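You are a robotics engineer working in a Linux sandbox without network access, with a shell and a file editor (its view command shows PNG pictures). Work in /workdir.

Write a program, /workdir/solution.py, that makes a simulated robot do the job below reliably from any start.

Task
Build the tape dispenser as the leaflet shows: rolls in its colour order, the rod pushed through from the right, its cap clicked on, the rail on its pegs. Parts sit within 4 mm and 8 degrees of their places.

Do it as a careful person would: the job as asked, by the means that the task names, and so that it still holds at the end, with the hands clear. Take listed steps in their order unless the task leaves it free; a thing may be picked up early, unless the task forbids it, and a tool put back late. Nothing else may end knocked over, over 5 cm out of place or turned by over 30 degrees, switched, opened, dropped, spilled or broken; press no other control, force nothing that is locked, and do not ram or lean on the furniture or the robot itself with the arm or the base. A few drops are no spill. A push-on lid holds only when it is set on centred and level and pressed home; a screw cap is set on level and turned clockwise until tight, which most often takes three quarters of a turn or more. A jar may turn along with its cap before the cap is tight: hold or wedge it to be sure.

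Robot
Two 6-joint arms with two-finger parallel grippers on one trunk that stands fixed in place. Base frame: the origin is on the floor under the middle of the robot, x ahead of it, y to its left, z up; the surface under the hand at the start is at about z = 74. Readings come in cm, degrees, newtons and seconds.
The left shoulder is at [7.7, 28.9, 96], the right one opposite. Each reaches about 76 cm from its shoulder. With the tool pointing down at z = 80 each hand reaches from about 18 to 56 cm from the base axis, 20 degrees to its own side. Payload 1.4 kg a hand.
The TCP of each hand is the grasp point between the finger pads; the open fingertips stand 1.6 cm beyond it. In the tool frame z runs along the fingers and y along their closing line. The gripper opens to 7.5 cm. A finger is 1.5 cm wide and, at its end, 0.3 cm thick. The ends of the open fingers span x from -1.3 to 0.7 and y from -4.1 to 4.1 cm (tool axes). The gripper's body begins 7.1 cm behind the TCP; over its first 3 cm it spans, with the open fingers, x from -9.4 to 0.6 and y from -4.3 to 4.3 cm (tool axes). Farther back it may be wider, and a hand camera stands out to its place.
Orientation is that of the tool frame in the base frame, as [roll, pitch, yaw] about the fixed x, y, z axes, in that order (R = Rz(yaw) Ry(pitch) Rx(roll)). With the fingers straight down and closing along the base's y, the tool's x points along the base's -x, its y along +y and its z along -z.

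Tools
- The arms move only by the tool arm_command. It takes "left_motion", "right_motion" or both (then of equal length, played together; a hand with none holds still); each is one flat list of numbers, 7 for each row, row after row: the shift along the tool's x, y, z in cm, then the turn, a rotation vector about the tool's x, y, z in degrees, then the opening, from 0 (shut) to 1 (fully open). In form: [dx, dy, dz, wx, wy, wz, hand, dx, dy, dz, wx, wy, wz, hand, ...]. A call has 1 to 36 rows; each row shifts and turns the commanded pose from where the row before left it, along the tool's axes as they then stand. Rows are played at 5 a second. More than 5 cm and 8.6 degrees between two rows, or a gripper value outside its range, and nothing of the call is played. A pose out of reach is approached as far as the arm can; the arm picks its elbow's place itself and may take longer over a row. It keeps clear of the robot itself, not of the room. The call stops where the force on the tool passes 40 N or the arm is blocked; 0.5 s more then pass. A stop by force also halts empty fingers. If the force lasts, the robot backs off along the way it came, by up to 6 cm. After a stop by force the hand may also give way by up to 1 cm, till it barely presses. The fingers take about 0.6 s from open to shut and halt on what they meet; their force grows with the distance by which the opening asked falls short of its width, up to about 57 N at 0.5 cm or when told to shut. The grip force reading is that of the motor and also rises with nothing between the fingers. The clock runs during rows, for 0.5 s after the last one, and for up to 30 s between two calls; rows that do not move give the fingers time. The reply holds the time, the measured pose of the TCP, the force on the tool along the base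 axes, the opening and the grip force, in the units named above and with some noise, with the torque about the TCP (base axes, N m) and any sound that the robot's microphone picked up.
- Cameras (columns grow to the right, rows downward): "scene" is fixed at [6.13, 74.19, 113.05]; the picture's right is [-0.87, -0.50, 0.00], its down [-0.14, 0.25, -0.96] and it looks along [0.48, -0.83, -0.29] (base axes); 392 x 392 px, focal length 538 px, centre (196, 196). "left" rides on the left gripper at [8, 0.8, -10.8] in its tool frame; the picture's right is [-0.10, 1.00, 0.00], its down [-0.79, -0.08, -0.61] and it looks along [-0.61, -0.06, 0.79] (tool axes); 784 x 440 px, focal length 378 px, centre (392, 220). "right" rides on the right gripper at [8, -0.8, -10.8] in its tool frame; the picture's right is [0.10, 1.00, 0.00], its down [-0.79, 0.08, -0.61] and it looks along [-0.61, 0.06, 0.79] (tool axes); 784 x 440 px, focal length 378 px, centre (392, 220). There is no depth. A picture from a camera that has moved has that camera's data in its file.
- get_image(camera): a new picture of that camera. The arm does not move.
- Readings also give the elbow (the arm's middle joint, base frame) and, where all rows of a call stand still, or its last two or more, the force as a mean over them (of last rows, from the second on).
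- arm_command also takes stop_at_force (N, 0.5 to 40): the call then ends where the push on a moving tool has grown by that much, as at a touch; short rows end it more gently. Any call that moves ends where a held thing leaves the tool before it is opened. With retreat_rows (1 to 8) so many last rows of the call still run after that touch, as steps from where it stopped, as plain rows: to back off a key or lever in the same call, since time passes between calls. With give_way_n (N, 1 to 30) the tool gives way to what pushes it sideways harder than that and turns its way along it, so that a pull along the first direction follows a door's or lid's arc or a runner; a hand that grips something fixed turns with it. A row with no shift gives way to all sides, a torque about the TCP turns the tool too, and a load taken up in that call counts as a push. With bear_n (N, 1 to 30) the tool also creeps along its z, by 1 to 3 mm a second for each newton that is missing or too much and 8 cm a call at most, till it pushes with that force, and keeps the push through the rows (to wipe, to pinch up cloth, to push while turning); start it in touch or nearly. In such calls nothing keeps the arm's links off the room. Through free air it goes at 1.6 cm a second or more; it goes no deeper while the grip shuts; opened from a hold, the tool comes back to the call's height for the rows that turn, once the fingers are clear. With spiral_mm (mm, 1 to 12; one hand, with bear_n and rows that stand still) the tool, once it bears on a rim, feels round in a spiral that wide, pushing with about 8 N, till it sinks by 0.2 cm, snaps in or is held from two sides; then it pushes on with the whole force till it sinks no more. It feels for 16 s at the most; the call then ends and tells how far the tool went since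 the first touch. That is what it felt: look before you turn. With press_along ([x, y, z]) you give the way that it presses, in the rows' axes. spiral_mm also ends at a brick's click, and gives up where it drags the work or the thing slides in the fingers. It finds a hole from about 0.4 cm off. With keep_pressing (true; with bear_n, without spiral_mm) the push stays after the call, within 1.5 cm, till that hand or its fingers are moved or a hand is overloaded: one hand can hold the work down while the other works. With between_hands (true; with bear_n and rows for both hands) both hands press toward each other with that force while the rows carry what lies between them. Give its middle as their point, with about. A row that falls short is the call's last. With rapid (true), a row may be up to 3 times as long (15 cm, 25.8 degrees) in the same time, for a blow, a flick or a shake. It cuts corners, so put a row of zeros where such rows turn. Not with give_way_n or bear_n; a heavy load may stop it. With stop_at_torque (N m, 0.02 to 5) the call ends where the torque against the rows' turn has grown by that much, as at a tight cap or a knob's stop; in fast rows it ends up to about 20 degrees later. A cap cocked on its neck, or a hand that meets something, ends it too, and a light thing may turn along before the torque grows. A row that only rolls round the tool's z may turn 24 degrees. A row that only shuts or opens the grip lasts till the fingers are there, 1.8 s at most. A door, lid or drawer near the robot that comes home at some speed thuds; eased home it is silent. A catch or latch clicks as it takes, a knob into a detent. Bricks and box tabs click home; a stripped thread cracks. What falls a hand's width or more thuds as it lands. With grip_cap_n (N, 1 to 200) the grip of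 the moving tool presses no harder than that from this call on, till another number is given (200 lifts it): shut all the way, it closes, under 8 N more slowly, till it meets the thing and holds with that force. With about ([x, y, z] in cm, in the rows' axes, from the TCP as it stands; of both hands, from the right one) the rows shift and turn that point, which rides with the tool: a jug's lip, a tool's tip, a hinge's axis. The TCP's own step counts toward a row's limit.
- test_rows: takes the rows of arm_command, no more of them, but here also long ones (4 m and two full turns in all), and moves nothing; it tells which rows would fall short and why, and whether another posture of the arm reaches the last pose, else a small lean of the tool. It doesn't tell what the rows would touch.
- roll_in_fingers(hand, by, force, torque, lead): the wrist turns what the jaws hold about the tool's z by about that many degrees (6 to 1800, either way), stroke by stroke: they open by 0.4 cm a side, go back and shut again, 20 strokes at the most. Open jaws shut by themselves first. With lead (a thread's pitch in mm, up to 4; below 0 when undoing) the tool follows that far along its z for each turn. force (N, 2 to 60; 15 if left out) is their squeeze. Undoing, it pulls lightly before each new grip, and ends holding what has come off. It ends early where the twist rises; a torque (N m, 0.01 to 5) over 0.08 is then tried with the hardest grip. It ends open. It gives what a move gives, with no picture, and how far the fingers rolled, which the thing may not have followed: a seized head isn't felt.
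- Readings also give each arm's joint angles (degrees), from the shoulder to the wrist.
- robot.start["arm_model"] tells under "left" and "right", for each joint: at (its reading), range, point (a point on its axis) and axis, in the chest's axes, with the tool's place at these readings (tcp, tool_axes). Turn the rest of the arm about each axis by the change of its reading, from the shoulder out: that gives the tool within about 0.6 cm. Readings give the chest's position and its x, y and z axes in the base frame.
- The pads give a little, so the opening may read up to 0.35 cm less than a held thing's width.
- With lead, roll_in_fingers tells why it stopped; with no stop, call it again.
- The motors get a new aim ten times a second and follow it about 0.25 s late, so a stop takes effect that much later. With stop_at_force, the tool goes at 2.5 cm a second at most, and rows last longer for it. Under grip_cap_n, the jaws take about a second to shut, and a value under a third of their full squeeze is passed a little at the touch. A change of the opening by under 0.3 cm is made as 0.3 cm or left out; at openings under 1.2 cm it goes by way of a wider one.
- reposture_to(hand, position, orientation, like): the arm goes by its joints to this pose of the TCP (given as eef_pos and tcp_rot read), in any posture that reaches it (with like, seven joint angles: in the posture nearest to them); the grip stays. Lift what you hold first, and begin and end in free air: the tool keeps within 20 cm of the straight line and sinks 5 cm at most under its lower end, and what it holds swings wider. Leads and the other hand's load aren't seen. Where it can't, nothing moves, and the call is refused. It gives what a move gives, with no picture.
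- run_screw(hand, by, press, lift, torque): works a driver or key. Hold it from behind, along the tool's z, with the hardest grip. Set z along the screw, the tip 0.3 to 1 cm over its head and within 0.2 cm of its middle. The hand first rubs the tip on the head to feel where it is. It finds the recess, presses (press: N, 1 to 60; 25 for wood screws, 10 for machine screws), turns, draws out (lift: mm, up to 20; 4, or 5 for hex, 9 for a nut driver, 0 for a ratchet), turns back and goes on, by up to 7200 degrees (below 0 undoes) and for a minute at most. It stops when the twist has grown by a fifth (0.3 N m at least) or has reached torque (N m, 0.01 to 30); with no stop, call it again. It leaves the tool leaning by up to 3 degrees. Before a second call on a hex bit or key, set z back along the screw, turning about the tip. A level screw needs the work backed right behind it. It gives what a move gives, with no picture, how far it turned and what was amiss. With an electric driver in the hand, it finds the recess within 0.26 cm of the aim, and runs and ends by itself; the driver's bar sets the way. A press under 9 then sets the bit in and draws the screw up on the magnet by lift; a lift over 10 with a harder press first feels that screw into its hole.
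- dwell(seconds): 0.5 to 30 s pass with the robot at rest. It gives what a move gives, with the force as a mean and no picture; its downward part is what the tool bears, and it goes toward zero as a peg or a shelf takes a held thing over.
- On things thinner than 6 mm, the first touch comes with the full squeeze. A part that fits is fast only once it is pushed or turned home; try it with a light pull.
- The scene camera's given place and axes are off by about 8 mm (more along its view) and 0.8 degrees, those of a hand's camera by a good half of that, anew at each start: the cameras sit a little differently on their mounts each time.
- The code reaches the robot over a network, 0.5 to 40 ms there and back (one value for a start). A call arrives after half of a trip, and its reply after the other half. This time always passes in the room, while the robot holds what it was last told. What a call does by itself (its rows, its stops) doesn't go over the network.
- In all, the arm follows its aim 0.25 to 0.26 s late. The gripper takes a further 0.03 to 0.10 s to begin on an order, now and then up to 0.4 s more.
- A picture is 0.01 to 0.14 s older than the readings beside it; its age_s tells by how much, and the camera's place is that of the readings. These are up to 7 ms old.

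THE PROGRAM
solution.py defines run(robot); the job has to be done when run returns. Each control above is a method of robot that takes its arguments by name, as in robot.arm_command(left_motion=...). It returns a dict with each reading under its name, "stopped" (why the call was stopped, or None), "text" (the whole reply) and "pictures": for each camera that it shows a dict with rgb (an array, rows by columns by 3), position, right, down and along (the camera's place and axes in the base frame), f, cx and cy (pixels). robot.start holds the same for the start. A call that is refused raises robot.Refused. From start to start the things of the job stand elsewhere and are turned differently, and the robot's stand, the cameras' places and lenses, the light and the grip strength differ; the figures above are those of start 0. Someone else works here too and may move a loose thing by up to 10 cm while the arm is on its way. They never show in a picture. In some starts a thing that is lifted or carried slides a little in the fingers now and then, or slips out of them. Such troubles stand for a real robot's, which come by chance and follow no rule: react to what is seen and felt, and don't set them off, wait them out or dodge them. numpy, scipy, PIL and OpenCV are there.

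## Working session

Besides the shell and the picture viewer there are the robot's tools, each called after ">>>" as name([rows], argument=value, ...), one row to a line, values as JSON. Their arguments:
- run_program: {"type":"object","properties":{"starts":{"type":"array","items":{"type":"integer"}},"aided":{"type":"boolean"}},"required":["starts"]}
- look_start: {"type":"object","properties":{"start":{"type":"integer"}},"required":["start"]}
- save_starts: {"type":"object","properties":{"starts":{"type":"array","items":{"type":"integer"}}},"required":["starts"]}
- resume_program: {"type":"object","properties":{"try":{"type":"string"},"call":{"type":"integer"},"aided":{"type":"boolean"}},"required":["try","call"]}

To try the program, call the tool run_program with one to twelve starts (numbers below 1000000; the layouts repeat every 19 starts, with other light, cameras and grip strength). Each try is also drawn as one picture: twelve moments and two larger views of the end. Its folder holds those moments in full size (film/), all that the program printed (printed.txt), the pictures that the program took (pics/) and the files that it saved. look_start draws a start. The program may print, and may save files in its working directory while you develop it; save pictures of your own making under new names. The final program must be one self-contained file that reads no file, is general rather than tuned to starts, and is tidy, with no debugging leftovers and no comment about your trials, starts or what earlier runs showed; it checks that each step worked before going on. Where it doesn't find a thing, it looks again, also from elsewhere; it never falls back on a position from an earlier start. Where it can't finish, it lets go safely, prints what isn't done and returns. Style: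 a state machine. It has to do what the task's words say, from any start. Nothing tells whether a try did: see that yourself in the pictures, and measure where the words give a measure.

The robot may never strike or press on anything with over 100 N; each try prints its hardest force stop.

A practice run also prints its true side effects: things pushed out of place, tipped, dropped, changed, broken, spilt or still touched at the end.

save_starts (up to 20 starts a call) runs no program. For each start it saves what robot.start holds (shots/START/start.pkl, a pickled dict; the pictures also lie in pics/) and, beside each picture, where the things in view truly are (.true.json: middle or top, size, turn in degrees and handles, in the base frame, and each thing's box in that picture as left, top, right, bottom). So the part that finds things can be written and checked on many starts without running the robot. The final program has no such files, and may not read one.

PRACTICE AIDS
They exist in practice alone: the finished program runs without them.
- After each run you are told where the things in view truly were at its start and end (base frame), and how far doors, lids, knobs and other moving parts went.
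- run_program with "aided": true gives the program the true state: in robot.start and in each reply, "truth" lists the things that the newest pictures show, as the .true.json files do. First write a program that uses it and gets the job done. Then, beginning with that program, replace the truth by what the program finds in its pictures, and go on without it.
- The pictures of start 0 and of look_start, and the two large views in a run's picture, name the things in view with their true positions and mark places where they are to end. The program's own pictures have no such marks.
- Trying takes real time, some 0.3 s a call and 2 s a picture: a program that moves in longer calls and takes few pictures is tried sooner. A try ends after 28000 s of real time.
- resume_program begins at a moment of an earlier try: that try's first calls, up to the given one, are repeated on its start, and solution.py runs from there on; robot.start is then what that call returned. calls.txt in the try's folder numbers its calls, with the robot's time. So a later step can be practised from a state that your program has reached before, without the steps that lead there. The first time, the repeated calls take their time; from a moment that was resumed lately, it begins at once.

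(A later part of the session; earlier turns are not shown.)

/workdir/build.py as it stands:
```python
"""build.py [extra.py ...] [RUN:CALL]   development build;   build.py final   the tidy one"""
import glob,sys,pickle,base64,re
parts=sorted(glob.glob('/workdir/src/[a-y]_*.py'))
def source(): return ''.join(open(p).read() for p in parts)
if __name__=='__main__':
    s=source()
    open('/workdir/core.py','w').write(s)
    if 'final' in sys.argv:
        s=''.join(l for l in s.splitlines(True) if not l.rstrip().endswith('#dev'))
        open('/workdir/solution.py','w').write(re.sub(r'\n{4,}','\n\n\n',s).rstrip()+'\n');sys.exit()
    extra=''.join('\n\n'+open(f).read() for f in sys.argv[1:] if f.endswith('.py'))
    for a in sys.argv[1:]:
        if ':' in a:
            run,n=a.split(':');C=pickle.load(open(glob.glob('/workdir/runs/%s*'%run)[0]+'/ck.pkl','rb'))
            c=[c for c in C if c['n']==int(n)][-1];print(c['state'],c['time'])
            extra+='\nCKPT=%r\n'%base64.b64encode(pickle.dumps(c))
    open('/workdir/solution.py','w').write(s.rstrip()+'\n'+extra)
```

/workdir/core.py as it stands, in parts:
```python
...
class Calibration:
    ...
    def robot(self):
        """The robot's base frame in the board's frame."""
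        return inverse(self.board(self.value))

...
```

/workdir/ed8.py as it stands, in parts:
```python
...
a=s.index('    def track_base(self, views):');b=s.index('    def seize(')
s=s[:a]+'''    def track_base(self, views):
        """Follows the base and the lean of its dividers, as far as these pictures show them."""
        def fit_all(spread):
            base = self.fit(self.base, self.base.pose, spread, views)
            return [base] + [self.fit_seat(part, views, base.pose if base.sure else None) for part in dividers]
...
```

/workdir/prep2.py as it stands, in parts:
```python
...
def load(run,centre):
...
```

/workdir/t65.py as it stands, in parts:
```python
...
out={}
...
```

View /workdir/v/a.png

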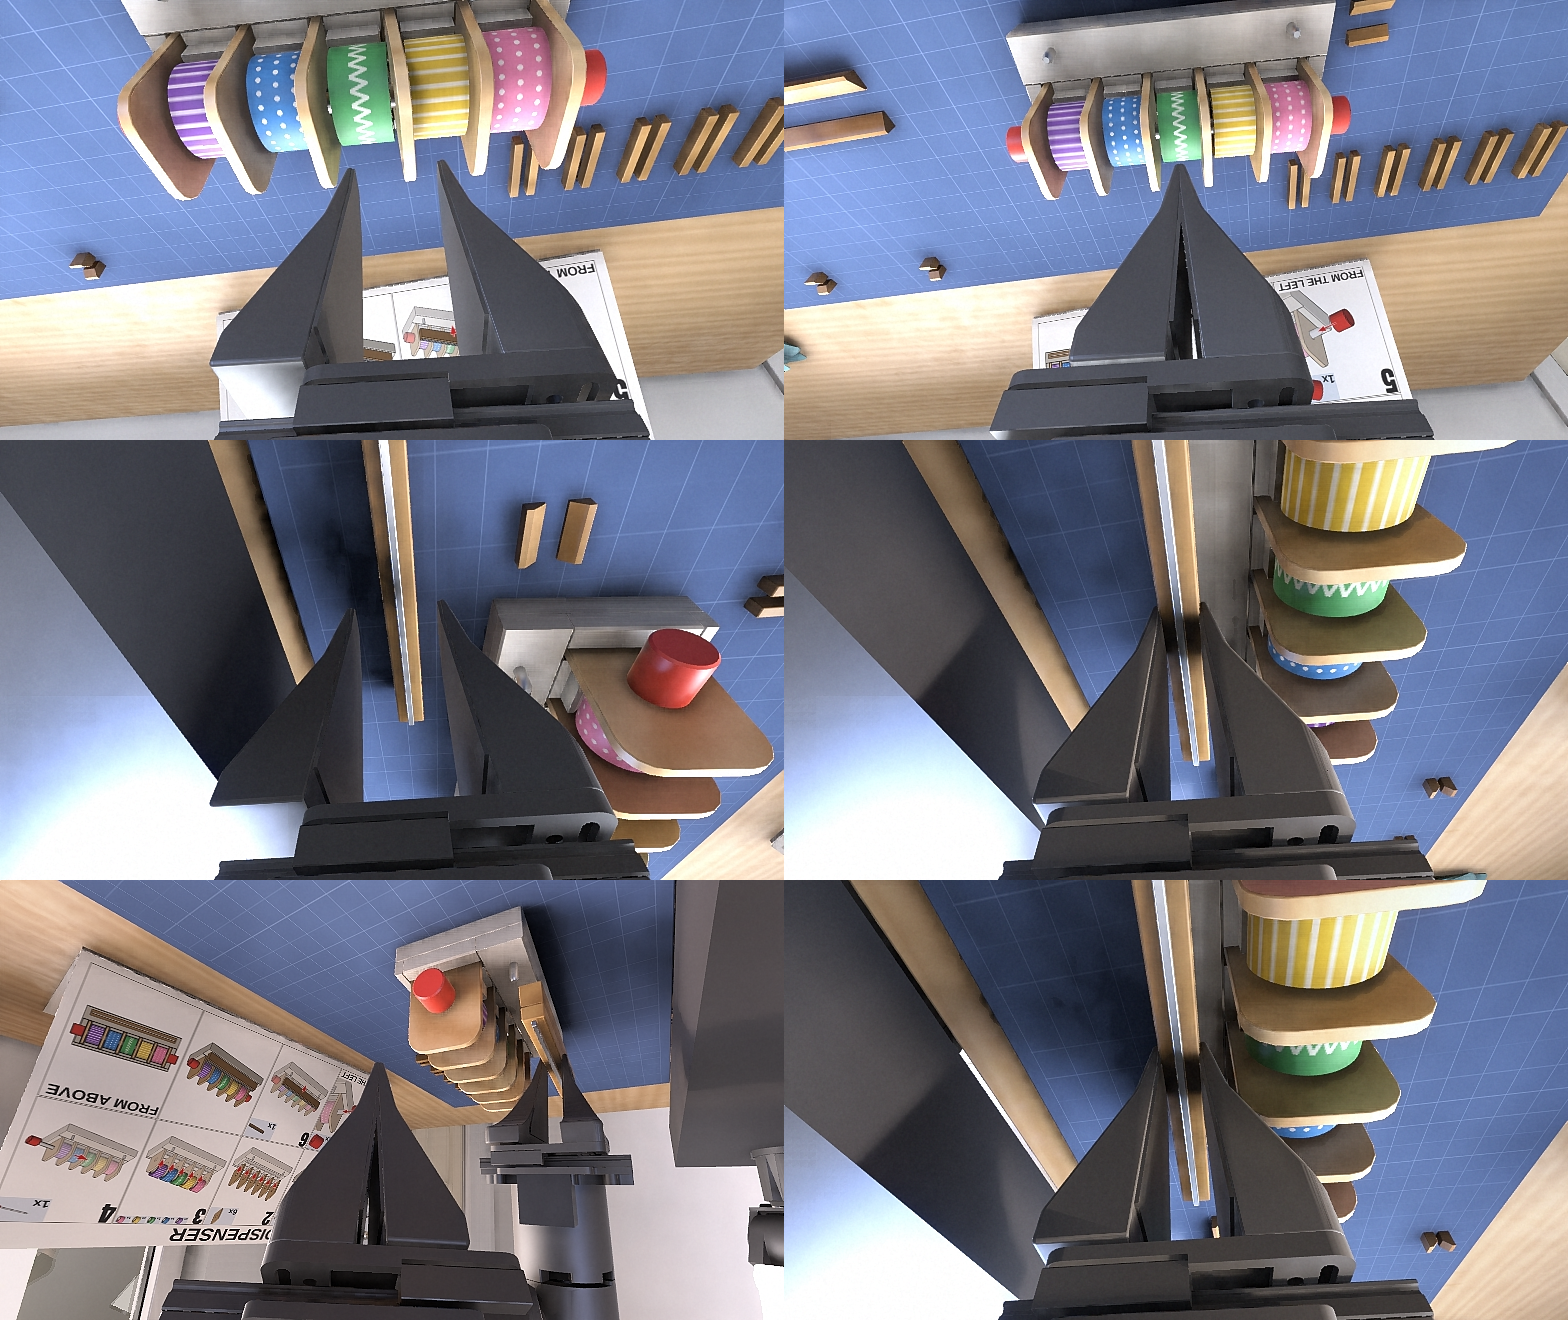

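```bash
cd /workdir; python3 - <<'E'
import cv2,numpy as np
d='runs/087_start147/pics/'
ims=[cv2.imread(d+n+'.png') for n in ('638_left','641_right')]
cv2.imwrite('v/a.png',np.vstack([cv2.resize(i[:240,120:680],None,fx=2.4,fy=2.4,interpolation=cv2.INTER_CUBIC) for i in ims]))
E
cat runs/087_start147/pics/638_left.json; cat xdev.py; cat kv.py
```

```text
{"position": [18.27, 3.37, 103.09], "right": [0.1955, 0.9807, 0.003], "down": [0.7443, -0.1504, 0.6507], "along": [0.6386, -0.125, -0.7593], "f": 378.3, "cx": 392.0, "cy": 220.0, "age_s": 0.043}import pickle,traceback,glob,copy
class Proxy:
    def __init__(s,robot): s.r=robot;s.n=0;s.start=robot.start;s.Refused=robot.Refused;s.time=robot.start['time']
    def __getattr__(s,k):
        f=getattr(s.r,k)
        def g(**kw):
            s.n+=1;out=f(**kw);s.time=out.get('time',s.time);return out
        return g
CK=[]
def tru(J,tag):
    a=getattr(J,'right',J);R=a.robot
    if 'truth' not in a.reply: return
    t=R.get_image(camera='left')['truth']+R.get_image(camera='right')['truth']
    get=lambda n:sorted({tuple(x['centre']):x for x in t if x['name']==n}.values(),key=lambda x:x['centre'][1])
    if not get('dispenser base'): return
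    b=get('dispenser base')[0];B=inverse(flat(*b['centre'][:2],wrap(b['yaw']+90,180),74.88))
    rel=lambda x,ref:'(%.1f %.1f %.1f/%s)'%(*(apply(B,x['centre'])-ref),x.get('tilt'))
    out=[rel(d,(AXIS_X,SLOTS[np.abs(SLOTS-apply(B,d['centre'])[1]).argmin()],AXIS_Z)) for d in get('divider')]
    for n,S in(('dispenser rod',ROD_SEAT),('end cap',CAP_SEAT),('front rail',RAIL_SEAT)):
        out+=[n.split()[-1]+rel(x,S[:3,3]) for x in get(n) if np.abs(apply(B,x['centre'])-S[:3,3])[[0,2]].max()<4]
    out+=['rolls']+['%.1f'%min(apply(B,d['centre'])[1]-CRADLES,key=abs) for d in get('washi tape')]
    note('TRUE',tag,b['centre'][:2],b['yaw'],*out)
def checkpoint(J,state):
    P=J.left.robot
    arms=[dict(cal={k:getattr(a.cal,k) for k in('value','cov','anchor','rest')},lag=dict(a.lag.__dict__),f={k:getattr(a,k) for k in('q','slack','mount','aim','opening','hold','width','origin')},load=a.load and J.parts.index(a.load),grasp=a.grasp and a.grasp._replace(arm=None)._asdict()) for a in J.arms]
    job={k:v for k,v in J.__dict__.items() if isinstance(v,(int,float,bool,str,tuple,type(None),collections.Counter)) and k not in('arms','leaflet') and not isinstance(v,Grasp)}
    CK.append(copy.deepcopy(dict(sheet=J.leaflet[1] if J.leaflet[0] is STAND else None,n=P.n,time=P.time,state=state,arms=arms,job=job,parts=[(p.pose,p.spread,p.seat,p.place) for p in J.parts],racks=[(s.points,T) for s,T in J.racks],start={k:v for k,v in J.start.items() if k not in('pictures','truth')})))
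    note('==',state,'call',P.n,'t',P.time)
def restore(P):
    now=P.start
    import base64
    c=pickle.loads(base64.b64decode(CKPT))
    assert abs(c['time']-now['time'])<3,(c['time'],now['time'])
    P.start=c['start'];P.n=c['n'];J=Job(P);c['job'].pop('leaflet',None);J.__dict__.update(c['job']);J.lookouts=[]
    if c.get('sheet') is not None: J.leaflet=STAND,c['sheet']
    for a,d in zip(J.arms,c['arms']):
        a.cal.__dict__.update(d['cal']);a.lag.__dict__.update(d['lag']);a.__dict__.update(d['f']);a.read(now)
        a.load=None if d['load'] is None else J.parts[d['load']];a.grasp=d['grasp'] and Grasp(**d['grasp'])._replace(arm=a)
        for g in(J.head_grasp,J.cap_grasp):
            if a.grasp and np.allclose(a.grasp.tool,g.tool): a.grasp=g
    for p,d in zip(J.parts,c['parts']): p.pose,p.spread,p.seat,p.place=(*d,None)[:4]
    for p in J.dividers:
        if p.seat is not None: p.place=shift(AXIS_X,SLOTS[np.abs(SLOTS-p.seat[1,3]).argmin()],AXIS_Z)
    J.racks=[(Solid(p),T) for p,T in c['racks']]
    return J,c['state']
def run(robot):
    P=Proxy(robot)
    try:
        J,state=restore(P) if robot.start['time']>0.5 else (Job(P),'get_bearings')
        if 'experiment' in globals(): experiment(J,state)
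        else: J.run(state if hasattr(J,state) else J.next_state())
        checkpoint(J,'end')
    except Exception: print(traceback.format_exc()[-500:])
    open('log.txt','w').write('\n'.join(LOG))
    for n,o in(('keep',KEEP),('trace',TRACE),('ck',CK)): pickle.dump(o,open(n+'.pkl','wb'))
from dbg import *
import sys,glob
class R: start=pickle.load(open('/workdir/shots/0/start.pkl','rb'))
def keep(run):
    d=glob.glob('/workdir/runs/%s*'%run)[0];return pickle.load(open(d+'/keep.pkl','rb'))
def kview(k):
    v=View(dict(rgb=cv2.imdecode(k['jpg'],1),f=k['f'],cx=392,cy=220,right=[1,0,0],down=[0,1,0],along=[0,0,1],position=[0,0,0]))
    v.stand(k['tool'],inverse(k['tool'])@k['pose'],k['width']);v.fixed=k['fixed'];return v
def scene(k):
    S=Scene(R)
    for p,T in zip(S.parts,k['parts']): p.pose=T
    return S
def draw(k,zoom=1,crop=None,S=None):
    v=kview(k);S=S or scene(k)
    im=cv2.resize(v.raw.astype(np.uint8),None,fx=zoom,fy=zoom,interpolation=cv2.INTER_CUBIC)
    for p in S.parts:
        if p.pose is None: continue
        pts,n,o=p.shape.edges(v,p.pose,S.bodies([p]))
        for q in v.project(apply(p.pose,pts))[::2 if zoom<2 else 1]: cv2.circle(im,(int(round((q[0]*zoom-.5)*16)),int(round((q[1]*zoom-.5)*16))),12,(0,255,0),-1,cv2.LINE_AA,4)
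    if crop: im=im[int(crop[1]*zoom):int(crop[3]*zoom),int(crop[0]*zoom):int(crop[2]*zoom)]
    return Image.fromarray(im)
if __name__=='__main__':
    K=keep(sys.argv[1]);raw='raw' in sys.argv;idx=[int(a) for a in sys.argv[4:] if a!='raw']
    mont([Image.fromarray(kview(K[i]).raw.astype(np.uint8)) if raw else draw(K[i]) for i in idx],'/workdir/v/a.png',int(sys.argv[2]),float(sys.argv[3]),idx)
```

View /workdir/v/a.png

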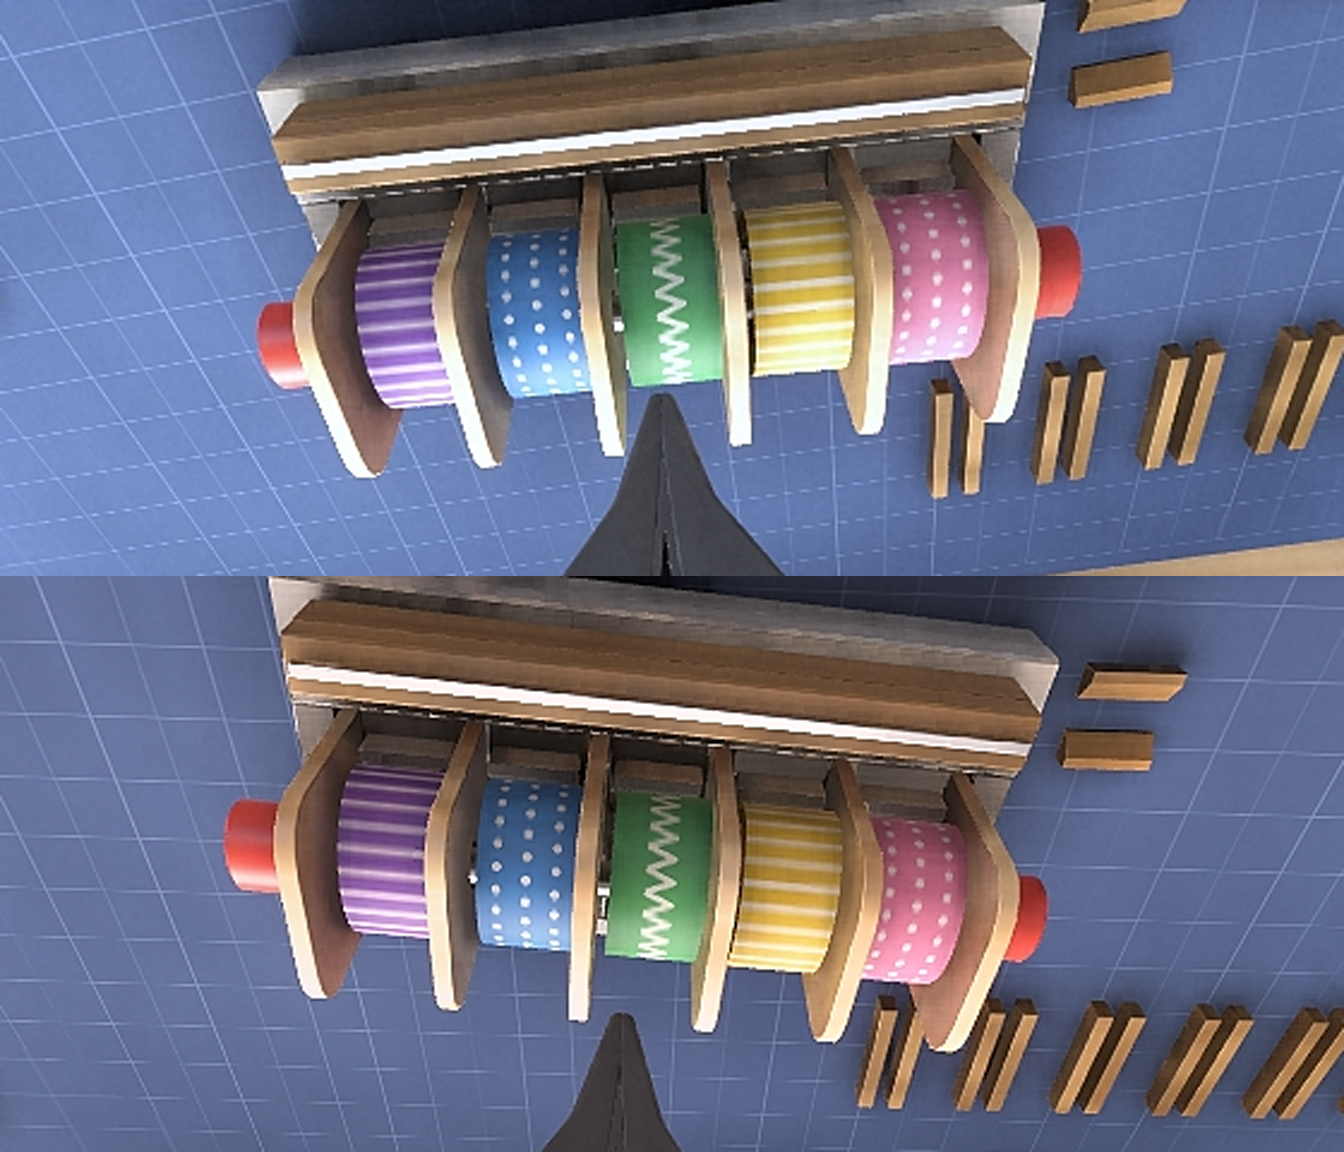

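View /workdir/runs/087_start140/film.png

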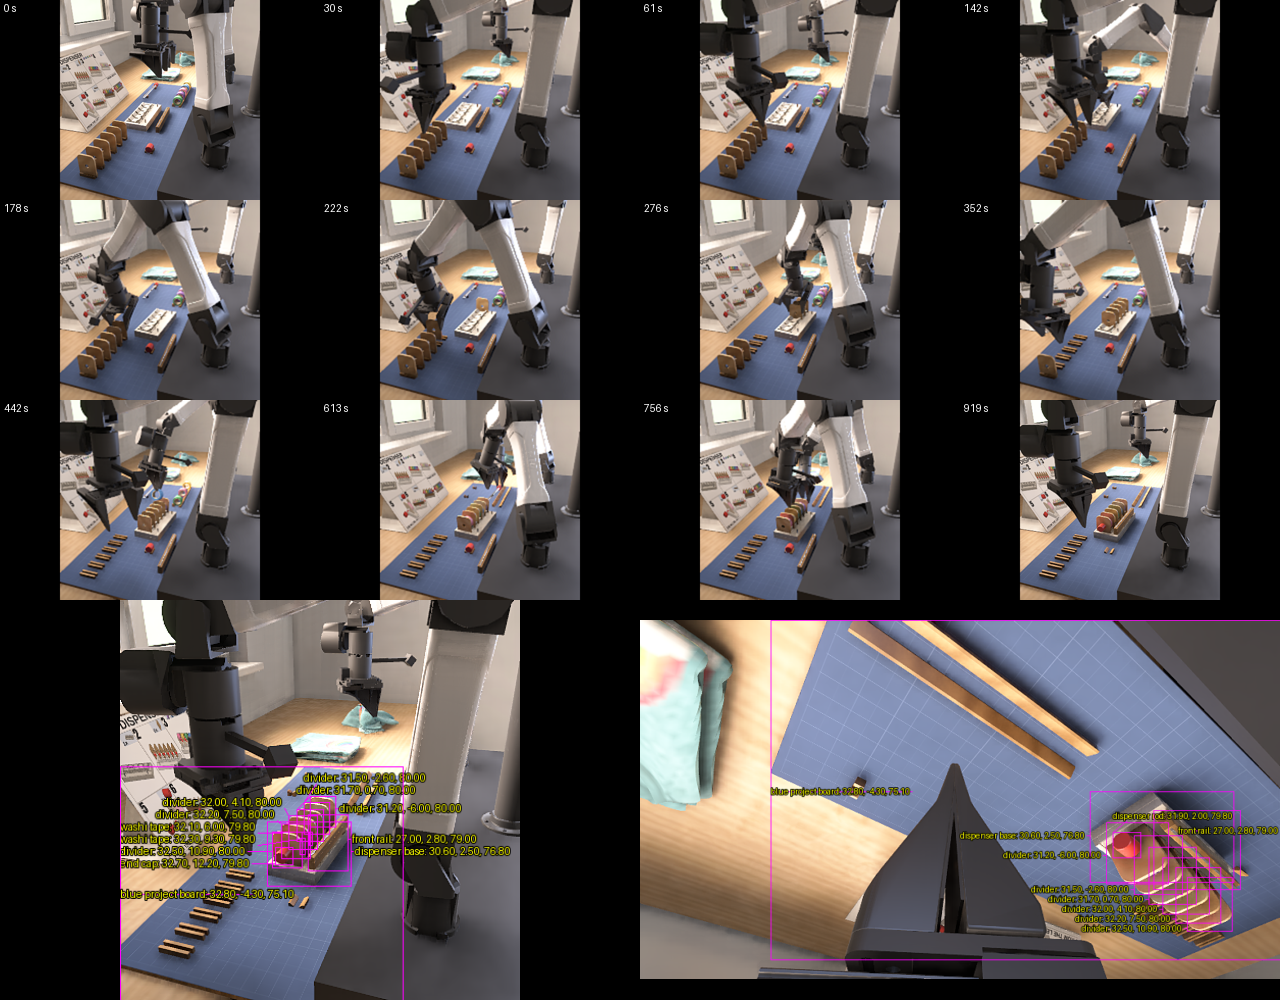

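```bash
cd /workdir; python3 build.py xdev.py; cat lg.sh
```

```text
#!/bin/bash
# compact log: trims joined on one line
grep -v '^found' /workdir/runs/$1*/log.txt | awk '/^  trim/{printf "t(%s) ",$2;next}{print}' | sed -E 's/  */ /g;s/\[ /[/g;s/(^|[^0-9])0\.([0-9])/\1.\2/g' | cut -c1-${2:-210}
```

>>> run_program(starts=[140,147])

```text
start 140: the program ran to its end; ended at 1004 s after 597 calls; force stops 0; side effects: none; picture: runs/088_start140/film.png
truly, at the start (base frame, cm): dispenser base middle [38.0, -2.9, 76.8], turned -90.0 degrees; divider middle [40.5, 34.1, 78.5], turned -90.0 degrees; divider middle [40.5, 30.1, 78.5], turned -90.0 degrees; divider middle [40.5, 26.1, 78.5], turned -90.0 degrees; divider middle [40.6, 22.1, 78.5], turned -90.0 degrees; divider middle [40.6, 18.1, 78.5], turned -90.0 degrees; divider middle [40.6, 14.1, 78.5], turned -90.0 degrees; washi tape middle [27.4, -31.7, 77.2], turned -180.0 degrees; washi tape middle [27.4, -42.9, 77.2], turned -180.0 degrees; washi tape middle [27.3, -20.5, 77.2], turned -180.0 degrees; washi tape middle [27.4, -37.3, 77.2], turned -180.0 degrees; washi tape middle [27.3, -26.1, 77.2], turned -180.0 degrees; dispenser rod middle [45.4, -31.1, 76.2], turned -91.0 degrees; front rail middle [29.2, -2.7, 76.3], turned 92.0 degrees; end cap middle [27.6, 18.0, 76.2], turned -90.0 degrees; blue project board middle [32.7, -4.5, 75.1], turned -90.0 degrees
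truly, at the end (base frame, cm): dispenser base middle [30.5, 2.2, 76.8], turned -94.0 degrees; divider middle [32.4, 10.5, 80.0], turned 86.0 degrees; divider middle [32.2, 7.2, 80.0], turned -95.0 degrees; divider middle [31.9, 3.8, 80.0], turned -94.0 degrees; divider middle [31.6, 0.4, 80.0], turned -94.0 degrees; divider middle [31.4, -3.0, 80.0], turned -94.0 degrees; divider middle [31.1, -6.4, 80.0], turned -94.0 degrees; washi tape middle [32.3, 8.9, 79.8], turned -4.0 degrees; washi tape middle [32.0, 5.6, 79.8], turned -4.0 degrees; washi tape middle [31.7, 2.3, 79.8], turned -4.0 degrees; washi tape middle [31.5, -1.1, 79.8], turned 176.0 degrees; washi tape middle [31.2, -4.6, 79.8], turned -4.0 degrees; dispenser rod middle [31.8, 1.6, 79.8], turned -5.0 degrees; front rail middle [26.9, 2.5, 79.0], turned 86.0 degrees; end cap middle [32.6, 11.9, 79.8], turned -5.0 degrees; blue project board middle [32.7, -4.3, 75.1], turned -90.0 degrees
The dispenser is built.

start 147: the program ran to its end; ended at 966 s after 576 calls; force stops 0; side effects: none; picture: runs/088_start147/film.png
truly, at the start (base frame, cm): dispenser base middle [43.4, -3.4, 76.8], turned 103.0 degrees; divider middle [40.6, 30.1, 78.5], turned -90.0 degrees; divider middle [40.6, 26.1, 78.5], turned -90.0 degrees; divider middle [40.6, 22.1, 78.5], turned -90.0 degrees; divider middle [40.6, 18.1, 78.5], turned -90.0 degrees; divider middle [40.6, 14.1, 78.5], turned -90.0 degrees; divider middle [40.6, 10.1, 78.5], turned -90.0 degrees; washi tape middle [27.1, -35.6, 77.2], turned -178.0 degrees; washi tape middle [27.1, -46.8, 77.2], turned -178.0 degrees; washi tape middle [27.1, -24.4, 77.2], turned -178.0 degrees; washi tape middle [27.1, -41.2,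 77.2], turned -178.0 degrees; washi tape middle [27.1, -30.0, 77.2], turned -178.0 degrees; dispenser rod middle [45.1, -35.1, 76.2], turned -98.0 degrees; front rail middle [24.5, -2.9, 76.3], turned 66.0 degrees; end cap middle [27.6, 14.1, 76.2], turned -90.0 degrees; blue project board middle [32.6, -8.4, 75.1], turned -90.0 degrees
truly, at the end (base frame, cm): dispenser base middle [29.4, 1.3, 76.8], turned -94.0 degrees; divider middle [31.1, 9.6, 80.0], turned -94.0 degrees; divider middle [30.9, 6.3, 80.0], turned -94.0 degrees; divider middle [30.7, 2.9, 80.0], turned -93.0 degrees; divider middle [30.5, -0.5, 80.0], turned -94.0 degrees; divider middle [30.2, -3.9, 80.0], turned -94.0 degrees; divider middle [30.1, -7.3, 80.0], turned -93.0 degrees; washi tape middle [31.0, 8.0, 79.8], turned -4.0 degrees; washi tape middle [30.8, 4.8, 79.8], turned -4.0 degrees; washi tape middle [30.6, 1.4, 79.8], turned -4.0 degrees; washi tape middle [30.3, -2.0, 79.8], turned -4.0 degrees; washi tape middle [30.1, -5.4, 79.8], turned -4.0 degrees; dispenser rod middle [30.7, 0.7, 79.8], turned -4.0 degrees; front rail middle [25.7, 1.5, 79.0], turned 87.0 degrees; end cap middle [31.3, 11.0, 79.8], turned -4.0 degrees; blue project board middle [32.6, -8.2, 75.1], turned -90.0 degrees
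The dispenser is built.
```

```bash
cd /workdir; python3 - <<'E'
L=[l.split() for l in open('runs/087_start140/calls.txt')]
t0=0;out=[]
for l in L:
    t=float(l[1])
    if t>590: out.append((l[0]+':' if int(l[0])%10==0 else '')+('P' if l[3]=='get_image' else '%.1f'%(t-t0)))
    t0=t
print(' '.join(out))
E
./lg.sh 088_start140 150 | grep "^==\|^pressed\|^final cap\|^final rod" | sed -n '14,60p'; ./lg.sh 088_start147 150 | grep "^final cap\|^final rod"
```

```text
0.9 0.8 0.9 1.5 3.6 290:P 2.6 1.7 0.9 0.8 0.9 1.5 1.4 5.5 P 300:P 2.5 2.3 2.3 P P 2.3 P 2.9 1.6 310:0.9 1.1 1.1 1.2 1.1 1.1 1.1 1.1 1.1 1.2 320:1.1 P P 1.4 1.2 1.1 1.1 1.2 1.1 1.2 330:1.2 1.1 1.1 1.1 1.2 1.1 1.1 1.1 1.2 1.1 340:1.1 1.1 P P 1.5 1.2 1.1 1.1 1.1 1.1 350:1.2 1.1 1.1 1.1 1.2 1.2 P P 1.1 0.9 360:1.5 1.8 P 2.7 1.5 0.9 1.1 1.2 1.1 1.1 370:1.2 1.1 1.1 1.2 1.1 1.1 1.1 1.2 1.1 1.1 380:P P 1.0 1.0 1.5 1.8 P 2.6 1.5 1.0 390:1.1 1.1 1.1 1.2 1.1 1.1 1.1 1.1 1.1 1.1 400:1.2 1.1 1.1 1.1 P P 1.1 0.9 1.5 1.8 410:P 2.7 1.5 0.9 1.1 1.1 1.2 1.1 1.1 1.1 420:1.1 1.2 1.1 1.1 1.1 1.2 P P 1.1 0.9 430:1.5 1.8 P 2.7 1.5 0.9 1.1 1.1 1.2 1.1 440:1.1 1.1 1.2 1.1 1.1 1.1 1.1 1.2 1.1 1.1 450:1.2 P P 1.1 0.9 1.5 0.7 0.9 1.6 1.3 460:P 2.6 1.7 0.9 6.6 P 2.7 1.5 1.1 0.9 470:1.5 1.6 P 2.9 2.3 P 1.6 1.1 1.2 1.2 480:1.1 1.1 1.1 P P 1.5 1.1 1.1 1.2 1.1 490:1.1 1.2 1.2 1.1 1.1 1.1 1.1 1.2 1.1 P 500:P 1.0 0.9 2.0 0.8 1.3 1.9 4.9 6.3 P 510:5.6 3.8 P 2.8 1.5 1.5 1.6 5.0 3.3 P 520:P 2.9 2.3 2.3 P P 2.3 1.2 1.1 1.1 530:1.1 1.1 1.1 0.8 0.9 1.7 P P 3.8 5.3 540:P 5.7
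== set_roll call 212 t 444.80
== set_roll call 229 t 479.50
== set_roll call 245 t 508.30
== set_roll call 262 t 544.40
== take_rod call 278 t 577.40
== aim_rod call 302 t 626.50
pressed 6 steps 4.1 N short .19 False
== push_rod call 329 t 664.30
pressed 14 steps 16.4 N short -.20 False
== push_rod call 350 t 686.50
pressed 8 steps 13.7 N short -.39 False
== push_rod call 364 t 700.60
pressed 8 steps 15.2 N short -.28 False
== push_rod call 387 t 726.00
pressed 9 steps 15.6 N short -.58 False
== push_rod call 411 t 752.10
pressed 9 steps 16.3 N short -.04 False
== home_rod call 435 t 778.30
pressed 12 steps 16.4 N short -.01 False
== set_cap call 474 t 818.40
pressed 4 steps 1.0 N short -.03 False
== click_cap call 498 t 852.50
pressed 9 steps 11.4 N short 1.57 True
== inspect call 513 t 868.00
final rod [-.03 -.09 -0. -.23 .02 -.03] .93 30
final cap [.02 -.16 -0. .21 -.02 0. ] 1.00 50
final rod [-.03 -.09 0. -.14 .01 -.07] .79 24
final cap [.03 -.17 0. .19 -.02 -.01] 1.00 50
final rod [-.02 -.09 0. -.16 .01 -.07] .83 23
final cap [.03 -.16 .01 .25 -.02 0. ] 1.00 51
final rod [-.03 -.11 0. -.09 .01 -.1 ] .71 24
final cap [.03 -.19 .01 .19 -.02 -0. ] 1.00 50
final rod [-.03 -.11 0. -.15 .01 -.08] .73 22
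final cap [.04 -.2 0. .13 -.01 .01] 1.00 51
== set_rail call 563 t 942.80
pressed 3 steps 5.5 N short .70 False
== inspect call 593 t 989.00
final rod [-.02 -.11 .01 -.26 .02 -.06] .83 24
final cap [.04 -.21 0. .16 -.01 .01] 1.00 49
== end call 597 t 1003.90
final rod [-.03 -.13 0. -.04 0. -.09] 1.00 23
final cap [0. -.17 -.01 .37 -.02 .01] 1.00 49
final rod [-.04 -.14 -0. .08 -.01 -.11] 1.00 23
final cap [0. -.17 -.01 .23 -.01 .01] 1.00 50
final rod [-.03 -.11 0. -.08 .01 -.09] 1.00 23
final cap [-.02 -.17 -.02 .23 -.01 .01] 1.00 50
final rod [.01 -.06 .01 -.41 .03 .05] 1.00 23
final cap [.07 -.18 .02 .26 -.02 0. ] 1.00 49
```

```bash
cd /workdir; for r in runs/08[268]_*; do echo -n "${r: -3} "; grep "^final cap" $r/log.txt | tail -1 | sed -E 's/  */ /g' | awk '{print $0}' | cut -c10-; done 2>/dev/null | head -50
```

```text
112  [ 0.11 -0.03 0.05 0.06 -0. -0. ] 1.00 50
113  [ 0.07 -0.13 0.03 0.16 -0.01 0.02] 1.00 48
114  [-0.1 -0.09 -0.06 -0.08 0.01 0.05] 1.00 50
115 116  [ 0.1 -0.14 0.04 0.08 -0.01 0. ] 1.00 48
117  [-0.01 0.11 -0. -0.12 0.01 0.03] 1.00 51
118  [ 0.12 0.01 0.06 -0.05 0. 0.01] 1.00 50
119  [ 0.28 -0.23 0.13 0.19 -0.01 -0.04] 1.00 44
120  [-0.06 -0.1 -0.05 0.04 -0. 0.01] 1.00 47
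121  [ 0.1 -0.14 0.04 0.16 -0.01 -0.01] 1.00 48
122  [ 0.11 -0.19 0.04 0.12 -0.01 0.02] 1.00 49
123  [-0.09 0.15 -0.03 -0.06 0.01 0.05] 1.00 50
124  [ 0.27 -0.2 0.14 0.33 -0.03 -0.02] 1.00 48
125  [ 0.06 -0.18 0.01 0.14 -0.01 0.02] 1.00 49
126  [ 0.02 -0.1 -0. 0.02 -0. 0.01] 1.00 50
127  [-0.02 -0.07 -0.02 0. -0. 0.02] 1.00 48
128  [-0. -0.15 -0.02 0.02 -0. 0.02] 1.00 45
129  [-0.02 -0.12 -0.02 0.19 -0.02 0.01] 1.00 48
130  [ 0.03 -0.19 0. 0.11 -0.01 0.02] 0.98 49
131  [-0. -0.07 -0.02 -0.04 0. 0.02] 1.00 49
132  [ 0.06 -0.17 0.02 0.1 -0.01 0.01] 1.00 47
133  [ 0.07 -0.05 0.03 0.02 -0. 0.02] 1.00 44
134  [ 0.13 -0.13 0.05 -0.03 0. -0.03] 0.96 49
135  [ 0.05 -0.17 0.01 0.06 -0. -0. ] 1.00 42
140  [ 0.04 -0.21 0. 0.16 -0.01 0.01] 1.00 49
147  [ 0.07 -0.18 0.02 0.26 -0.02 0. ] 1.00 49
```

```bash
cd /workdir; ls start0/pics shots/0/pics; python3 - <<'E'
import json,glob
for f in glob.glob('shots/0/pics/*scene*.true.json'):
    d=json.load(open(f))
    for x in (d if isinstance(d,list) else d.get('things',d)):
        print(str(x)[:260])
E
cat > solution.py <<'E'
def run(robot):
    print(robot.start["text"][:700])
E
```

```text
shots/0/pics:
000_left.json
000_left.png
000_left.true.json
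000_right.json
000_right.png
000_right.true.json
000_scene.json
000_scene.png
000_scene.true.json

start0/pics:
000_left.json
000_left.png
000_right.json
000_right.png
000_scene.json
000_scene.png
{'name': 'dispenser base', 'centre': [50.5, 1.6, 76.8], 'size': [20.0, 9.6, 4.1], 'yaw': -95.0, 'tilt': 0, 'foot_top_z': [74.8, 78.9], 'box': [160, 228, 248, 294]}
{'name': 'divider', 'centre': [48.8, 33.8, 78.5], 'size': [0.5, 5.6, 7.4], 'yaw': -89.0, 'tilt': 0, 'foot_top_z': [74.8, 82.2], 'box': [45, 304, 86, 370]}
{'name': 'divider', 'centre': [48.9, 29.8, 78.5], 'size': [0.5, 5.6, 7.4], 'yaw': -89.0, 'tilt': 0, 'foot_top_z': [74.8, 82.2], 'box': [68, 290, 108, 354]}
{'name': 'divider', 'centre': [48.9, 25.8, 78.5], 'size': [0.5, 5.6, 7.4], 'yaw': -89.0, 'tilt': 0, 'foot_top_z': [74.8, 82.2], 'box': [89, 278, 127, 338]}
{'name': 'divider', 'centre': [49.0, 21.8, 78.5], 'size': [0.5, 5.6, 7.4], 'yaw': -89.0, 'tilt': 0, 'foot_top_z': [74.8, 82.2], 'box': [109, 267, 145, 325]}
{'name': 'divider', 'centre': [49.0, 17.8, 78.5], 'size': [0.5, 5.6, 7.4], 'yaw': -89.0, 'tilt': 0, 'foot_top_z': [74.8, 82.2], 'box': [126, 257, 162, 312]}
{'name': 'divider', 'centre': [49.0, 13.8, 78.5], 'size': [0.5, 5.6, 7.4], 'yaw': -89.0, 'tilt': 0, 'foot_top_z': [74.8, 82.2], 'box': [143, 248, 176, 300]}
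{'name': 'washi tape', 'centre': [36.0, -32.1, 77.2], 'size': [4.4, 4.4, 2.5], 'yaw': -176.0, 'tilt': 90, 'foot_top_z': [75.0, 79.4], 'box': [324, 200, 348, 224]}
{'name': 'washi tape', 'centre': [36.1, -43.3, 77.2], 'size': [4.4, 4.4, 2.5], 'yaw': -176.0, 'tilt': 90, 'foot_top_z': [75.0, 79.4], 'box': [339, 188, 362, 209]}
{'name': 'washi tape', 'centre': [35.9, -20.9, 77.2], 'size': [4.4, 4.4, 2.5], 'yaw': -176.0, 'tilt': 90, 'foot_top_z': [75.0, 79.4], 'box': [306, 215, 333, 241]}
{'name': 'washi tape', 'centre': [36.0, -37.7, 77.2], 'size': [4.4, 4.4, 2.5], 'yaw': -176.0, 'tilt': 90, 'foot_top_z': [75.0, 79.4], 'box': [332, 194, 355, 216]}
{'name': 'washi tape', 'centre': [35.9, -26.5, 77.2], 'size': [4.4, 4.4, 2.5], 'yaw': -176.0, 'tilt': 90, 'foot_top_z': [75.0, 79.4], 'box': [316, 208, 341, 232]}
{'name': 'dispenser rod', 'centre': [54.0, -31.4, 76.2], 'size': [2.4, 2.4, 21.4], 'yaw': -96.0, 'tilt': 90, 'foot_top_z': [75.0, 77.4], 'box': [233, 188, 278, 220]}
{'name': 'front rail', 'centre': [37.8, 2.1, 76.3], 'size': [18.0, 1.4, 3.0], 'yaw': 106.0, 'tilt': 0, 'foot_top_z': [74.8, 77.8], 'box': [247, 245, 272, 310]}
{'name': 'end cap', 'centre': [36.0, 17.6, 76.2], 'size': [2.4, 2.4, 2.2], 'yaw': -89.0, 'tilt': 89, 'foot_top_z': [75.0, 77.4], 'box': [213, 309, 237, 333]}
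{'name': 'blue project board', 'centre': [41.2, -4.8, 75.1], 'size': [86.0, 34.0, 2.2], 'yaw': -89.0, 'tilt': 0, 'foot_top_z': [74.0, 76.2], 'box': [0, 191, 392, 392]}
```

View /workdir/start0/pics/000_scene.png

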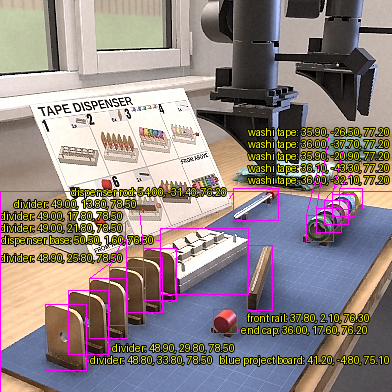

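>>> resume_program(try="087_start140", call=484)

```text
start 140: the program ran to its end; ended at 823 s after 0 calls; force stops 1, the hardest at 40 N; side effects: tape rod is still touched; tape cap is still touched; picture: runs/089_start140/film.png
truly, at the start (base frame, cm): dispenser base middle [38.0, -2.9, 76.8], turned -90.0 degrees; divider middle [40.5, 34.1, 78.5], turned -90.0 degrees; divider middle [40.5, 30.1, 78.5], turned -90.0 degrees; divider middle [40.5, 26.1, 78.5], turned -90.0 degrees; divider middle [40.6, 22.1, 78.5], turned -90.0 degrees; divider middle [40.6, 18.1, 78.5], turned -90.0 degrees; divider middle [40.6, 14.1, 78.5], turned -90.0 degrees; washi tape middle [27.4, -31.7, 77.2], turned -180.0 degrees; washi tape middle [27.4, -42.9, 77.2], turned -180.0 degrees; washi tape middle [27.3, -20.5, 77.2], turned -180.0 degrees; washi tape middle [27.4, -37.3, 77.2], turned -180.0 degrees; washi tape middle [27.3, -26.1, 77.2], turned -180.0 degrees; dispenser rod middle [45.4, -31.1, 76.2], turned -91.0 degrees; front rail middle [29.2, -2.7, 76.3], turned 92.0 degrees; end cap middle [27.6, 18.0, 76.2], turned -90.0 degrees; blue project board middle [32.7, -4.5, 75.1], turned -90.0 degrees
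truly, at the end (base frame, cm): dispenser base middle [30.6, 2.5, 76.8], turned -94.0 degrees; divider middle [32.5, 11.0, 80.4], turned 86.0 degrees; divider middle [32.3, 7.6, 80.3], turned -94.0 degrees; divider middle [32.1, 4.4, 80.4], turned -94.0 degrees; divider middle [31.8, 0.7, 80.2], turned -94.0 degrees; divider middle [31.5, -2.6, 80.2], turned -94.0 degrees; divider middle [31.3, -5.8, 80.1], turned -94.0 degrees; washi tape middle [32.3, 9.3, 79.8], turned 176.0 degrees; washi tape middle [32.1, 6.0, 79.8], turned -5.0 degrees; washi tape middle [31.8, 2.6, 79.8], turned 176.0 degrees; washi tape middle [31.3, -4.1, 79.8], turned 176.0 degrees; dispenser rod middle [32.0, 2.3, 80.3], turned -24.0 degrees; front rail middle [21.2, 18.2, 76.3], turned 90.0 degrees; end cap middle [32.7, 12.7, 80.4], turned -175.0 degrees; blue project board middle [32.8, -4.3, 75.1], turned -90.0 degrees; tape dispenser leaflet middle [65.6, -6.7, 87.3], turned -87.0 degrees
taken
```

>>> resume_program(try="087_start140", call=435)

```text
start 140: the program ran to its end; ended at 763 s after 0 calls; force stops 0; side effects: tape divider is still touched; tape rod is still touched; picture: runs/090_start140/film.png
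truly, at the start (base frame, cm): dispenser base middle [38.0, -2.9, 76.8], turned -90.0 degrees; divider middle [40.5, 34.1, 78.5], turned -90.0 degrees; divider middle [40.5, 30.1, 78.5], turned -90.0 degrees; divider middle [40.5, 26.1, 78.5], turned -90.0 degrees; divider middle [40.6, 22.1, 78.5], turned -90.0 degrees; divider middle [40.6, 18.1, 78.5], turned -90.0 degrees; divider middle [40.6, 14.1, 78.5], turned -90.0 degrees; washi tape middle [27.4, -31.7, 77.2], turned -180.0 degrees; washi tape middle [27.4, -42.9, 77.2], turned -180.0 degrees; washi tape middle [27.3, -20.5, 77.2], turned -180.0 degrees; washi tape middle [27.4, -37.3, 77.2], turned -180.0 degrees; washi tape middle [27.3, -26.1, 77.2], turned -180.0 degrees; dispenser rod middle [45.4, -31.1, 76.2], turned -91.0 degrees; front rail middle [29.2, -2.7, 76.3], turned 92.0 degrees; end cap middle [27.6, 18.0, 76.2], turned -90.0 degrees; blue project board middle [32.7, -4.5, 75.1], turned -90.0 degrees
truly, at the end (base frame, cm): dispenser base middle [30.6, 2.5, 76.8], turned -94.0 degrees; divider middle [32.4, 11.1, 80.0], turned 86.0 degrees; divider middle [32.2, 7.5, 80.0], turned -94.0 degrees; divider middle [31.9, 4.1, 80.0], turned -94.0 degrees; divider middle [31.7, 0.9, 80.0], turned -94.0 degrees; divider middle [31.5, -2.3, 80.0], turned -94.0 degrees; divider middle [31.2, -6.1, 80.0], turned -95.0 degrees; washi tape middle [32.3, 9.4, 79.8], turned 176.0 degrees; washi tape middle [31.8, 2.6, 79.8], turned 176.0 degrees; washi tape middle [31.3, -4.6, 79.8], turned 176.0 degrees; dispenser rod middle [31.5, -1.2, 79.9], turned -12.0 degrees; front rail middle [21.2, 18.2, 76.3], turned 90.0 degrees; end cap middle [27.6, 18.1, 76.2], turned -90.0 degrees; blue project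 board middle [32.7, -4.3, 75.1], turned -90.0 degrees; tape dispenser leaflet middle [65.6, -6.7, 87.3], turned -87.0 degrees
time: 762.8
left_eef_pos: [31.91, 7.54, 83.95]
left_tcp_rot: [-178.9, 8.3, 172.9]
left_wrist_force: [0.2, 0.0, 1.2]
left_mean force: [0.96, -0.25, 1.21]
left_ft_torque: [0.07, 0.01, -0.01]
left_gripper_width: 0.41
left_grip_force: 59.4
left_joint angles: [38.7, 23.5, 0.0, 108.3, 40.6, 93.4, 31.3]
left_elbow: [15.79, 22.21, 120.2]
right_eef_pos: [30.59, -12.13, 80.58]
right_tcp_rot: [162.8, 36.2, -106.8]
right_wrist_force: [2.1, -1.4, 0.6]
right_mean force: [0.48, -1.24, 0.91]
right_ft_torque: [0.08, 0.1, 0.02]
right_gripper_width: 2.25
right_grip_force: 59.2
right_joint angles: [21.4, 18.9, 0.0, 129.3, 23.2, 51.2, -54.4]
right_elbow: [15.81, -26.09, 121.0]
left joints allow a turn about the
```

```bash
cd /workdir; cat > solution.py <<'E'
def run(robot):
    s = robot.start
    print(s["stopped"], s["left_wrist_force"], s["right_wrist_force"], s["left_eef_pos"], s["right_eef_pos"])
E
```

```text
(no output)
```

>>> resume_program(try="087_start140", call=456)

```text
start 140: the program ran to its end; ended at 784 s after 0 calls; force stops 0; side effects: tape divider is still touched; tape rod does not stay where it was left; picture: runs/091_start140/film.png
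truly, at the start (base frame, cm): dispenser base middle [38.0, -2.9, 76.8], turned -90.0 degrees; divider middle [40.5, 34.1, 78.5], turned -90.0 degrees; divider middle [40.5, 30.1, 78.5], turned -90.0 degrees; divider middle [40.5, 26.1, 78.5], turned -90.0 degrees; divider middle [40.6, 22.1, 78.5], turned -90.0 degrees; divider middle [40.6, 18.1, 78.5], turned -90.0 degrees; divider middle [40.6, 14.1, 78.5], turned -90.0 degrees; washi tape middle [27.4, -31.7, 77.2], turned -180.0 degrees; washi tape middle [27.4, -42.9, 77.2], turned -180.0 degrees; washi tape middle [27.3, -20.5, 77.2], turned -180.0 degrees; washi tape middle [27.4, -37.3, 77.2], turned -180.0 degrees; washi tape middle [27.3, -26.1, 77.2], turned -180.0 degrees; dispenser rod middle [45.4, -31.1, 76.2], turned -91.0 degrees; front rail middle [29.2, -2.7, 76.3], turned 92.0 degrees; end cap middle [27.6, 18.0, 76.2], turned -90.0 degrees; blue project board middle [32.7, -4.5, 75.1], turned -90.0 degrees
truly, at the end (base frame, cm): dispenser base middle [30.6, 2.5, 76.8], turned -94.0 degrees; divider middle [32.5, 11.0, 80.1], turned 86.0 degrees; divider middle [32.2, 7.5, 80.0], turned -94.0 degrees; divider middle [32.0, 4.3, 80.0], turned -94.0 degrees; divider middle [31.7, 0.7, 80.0], turned -94.0 degrees; divider middle [31.4, -2.6, 80.0], turned -94.0 degrees; divider middle [31.2, -5.8, 80.0], turned -94.0 degrees; washi tape middle [32.3, 9.3, 79.8], turned 176.0 degrees; washi tape middle [32.1, 6.0, 79.8], turned -4.0 degrees; washi tape middle [31.8, 2.6, 79.8], turned 176.0 degrees; washi tape middle [31.5, -0.8, 79.8], turned -4.0 degrees; washi tape middle [31.3, -4.1, 79.8], turned 176.0 degrees; dispenser rod middle [31.8, 2.1, 80.0], turned -20.0 degrees; front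 rail middle [21.2, 18.2, 76.3], turned 90.0 degrees; end cap middle [27.6, 18.1, 76.2], turned -90.0 degrees; blue project board middle [32.8, -4.3, 75.1], turned -90.0 degrees
None [0.7, -1.0, 1.7] [0.4, 0.0, -1.3] [31.99, 7.61, 83.95] [31.68, -7.6, 83.78]
```

>>> resume_program(try="087_start140", call=475)

```text
start 140: the program ran to its end; ended at 814 s after 0 calls; force stops 1, the hardest at 40 N; side effects: tape rod is still touched; tape cap is still touched; picture: runs/092_start140/film.png
truly, at the start (base frame, cm): dispenser base middle [38.0, -2.9, 76.8], turned -90.0 degrees; divider middle [40.5, 34.1, 78.5], turned -90.0 degrees; divider middle [40.5, 30.1, 78.5], turned -90.0 degrees; divider middle [40.5, 26.1, 78.5], turned -90.0 degrees; divider middle [40.6, 22.1, 78.5], turned -90.0 degrees; divider middle [40.6, 18.1, 78.5], turned -90.0 degrees; divider middle [40.6, 14.1, 78.5], turned -90.0 degrees; washi tape middle [27.4, -31.7, 77.2], turned -180.0 degrees; washi tape middle [27.4, -42.9, 77.2], turned -180.0 degrees; washi tape middle [27.3, -20.5, 77.2], turned -180.0 degrees; washi tape middle [27.4, -37.3, 77.2], turned -180.0 degrees; washi tape middle [27.3, -26.1, 77.2], turned -180.0 degrees; dispenser rod middle [45.4, -31.1, 76.2], turned -91.0 degrees; front rail middle [29.2, -2.7, 76.3], turned 92.0 degrees; end cap middle [27.6, 18.0, 76.2], turned -90.0 degrees; blue project board middle [32.7, -4.5, 75.1], turned -90.0 degrees
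truly, at the end (base frame, cm): dispenser base middle [30.6, 2.5, 76.8], turned -94.0 degrees; divider middle [32.5, 11.0, 80.1], turned 86.0 degrees; divider middle [32.2, 7.5, 80.0], turned -94.0 degrees; divider middle [31.9, 4.3, 80.0], turned -94.0 degrees; divider middle [31.7, 0.7, 80.0], turned -94.0 degrees; divider middle [31.4, -2.6, 80.0], turned -94.0 degrees; divider middle [31.2, -6.0, 80.0], turned -94.0 degrees; washi tape middle [32.3, 9.3, 79.8], turned 176.0 degrees; dispenser rod middle [31.8, 2.1, 80.0], turned -24.0 degrees; front rail middle [21.2, 18.2, 76.3], turned 90.0 degrees; end cap middle [32.8, 14.9, 80.2], turned -175.0 degrees; blue project board middle [32.8, -4.3, 75.1], turned -90.0 degrees; tape dispenser leaflet middle [65.6, -6.7, 87.3], turned -87.0 degrees
None [-2.6, 1.2, 1.7] [0.3, 0.7, -0.2] [33.12, 15.75, 81.21] [30.95, -8.84, 80.32]
```

```bash
cd /workdir; cat > solution.py <<'E'
import cv2
def run(robot):
    s = robot.start
    print(s["text"][:420])
    for c in ("left", "scene"):
        robot.get_image(camera=c)
E
python3 - <<'E'
L=[l.split() for l in open('/workdir/runs/088_start140/calls.txt')]
t0=0;out=[]
for l in L:
    t=float(l[1])
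    if 470<int(l[0])<500: out.append(l[0]+':'+('P' if l[3]=='get_image' else '%.1f'%(t-t0)))
    t0=t
print(' '.join(out))
E
ls runs/087_start140/pics | awk -F_ '$1>480 && $1<530' | grep png | tr '\n' ' '
```

```text
471:1.5 472:0.7 473:0.9 474:1.6 475:1.1 476:P 477:2.7 478:1.8 479:0.9 480:6.5 481:P 482:2.5 483:1.7 484:1.3 485:1.5 486:1.7 487:P 488:2.7 489:2.4 490:P 491:1.6 492:1.1 493:1.1 494:1.1 495:1.2 496:1.1 497:P 498:P 499:1.6
495_left.png 496_right.png 504_right.png 510_left.png 517_left.png 520_left.png 528_left.png 529_right.png 
```

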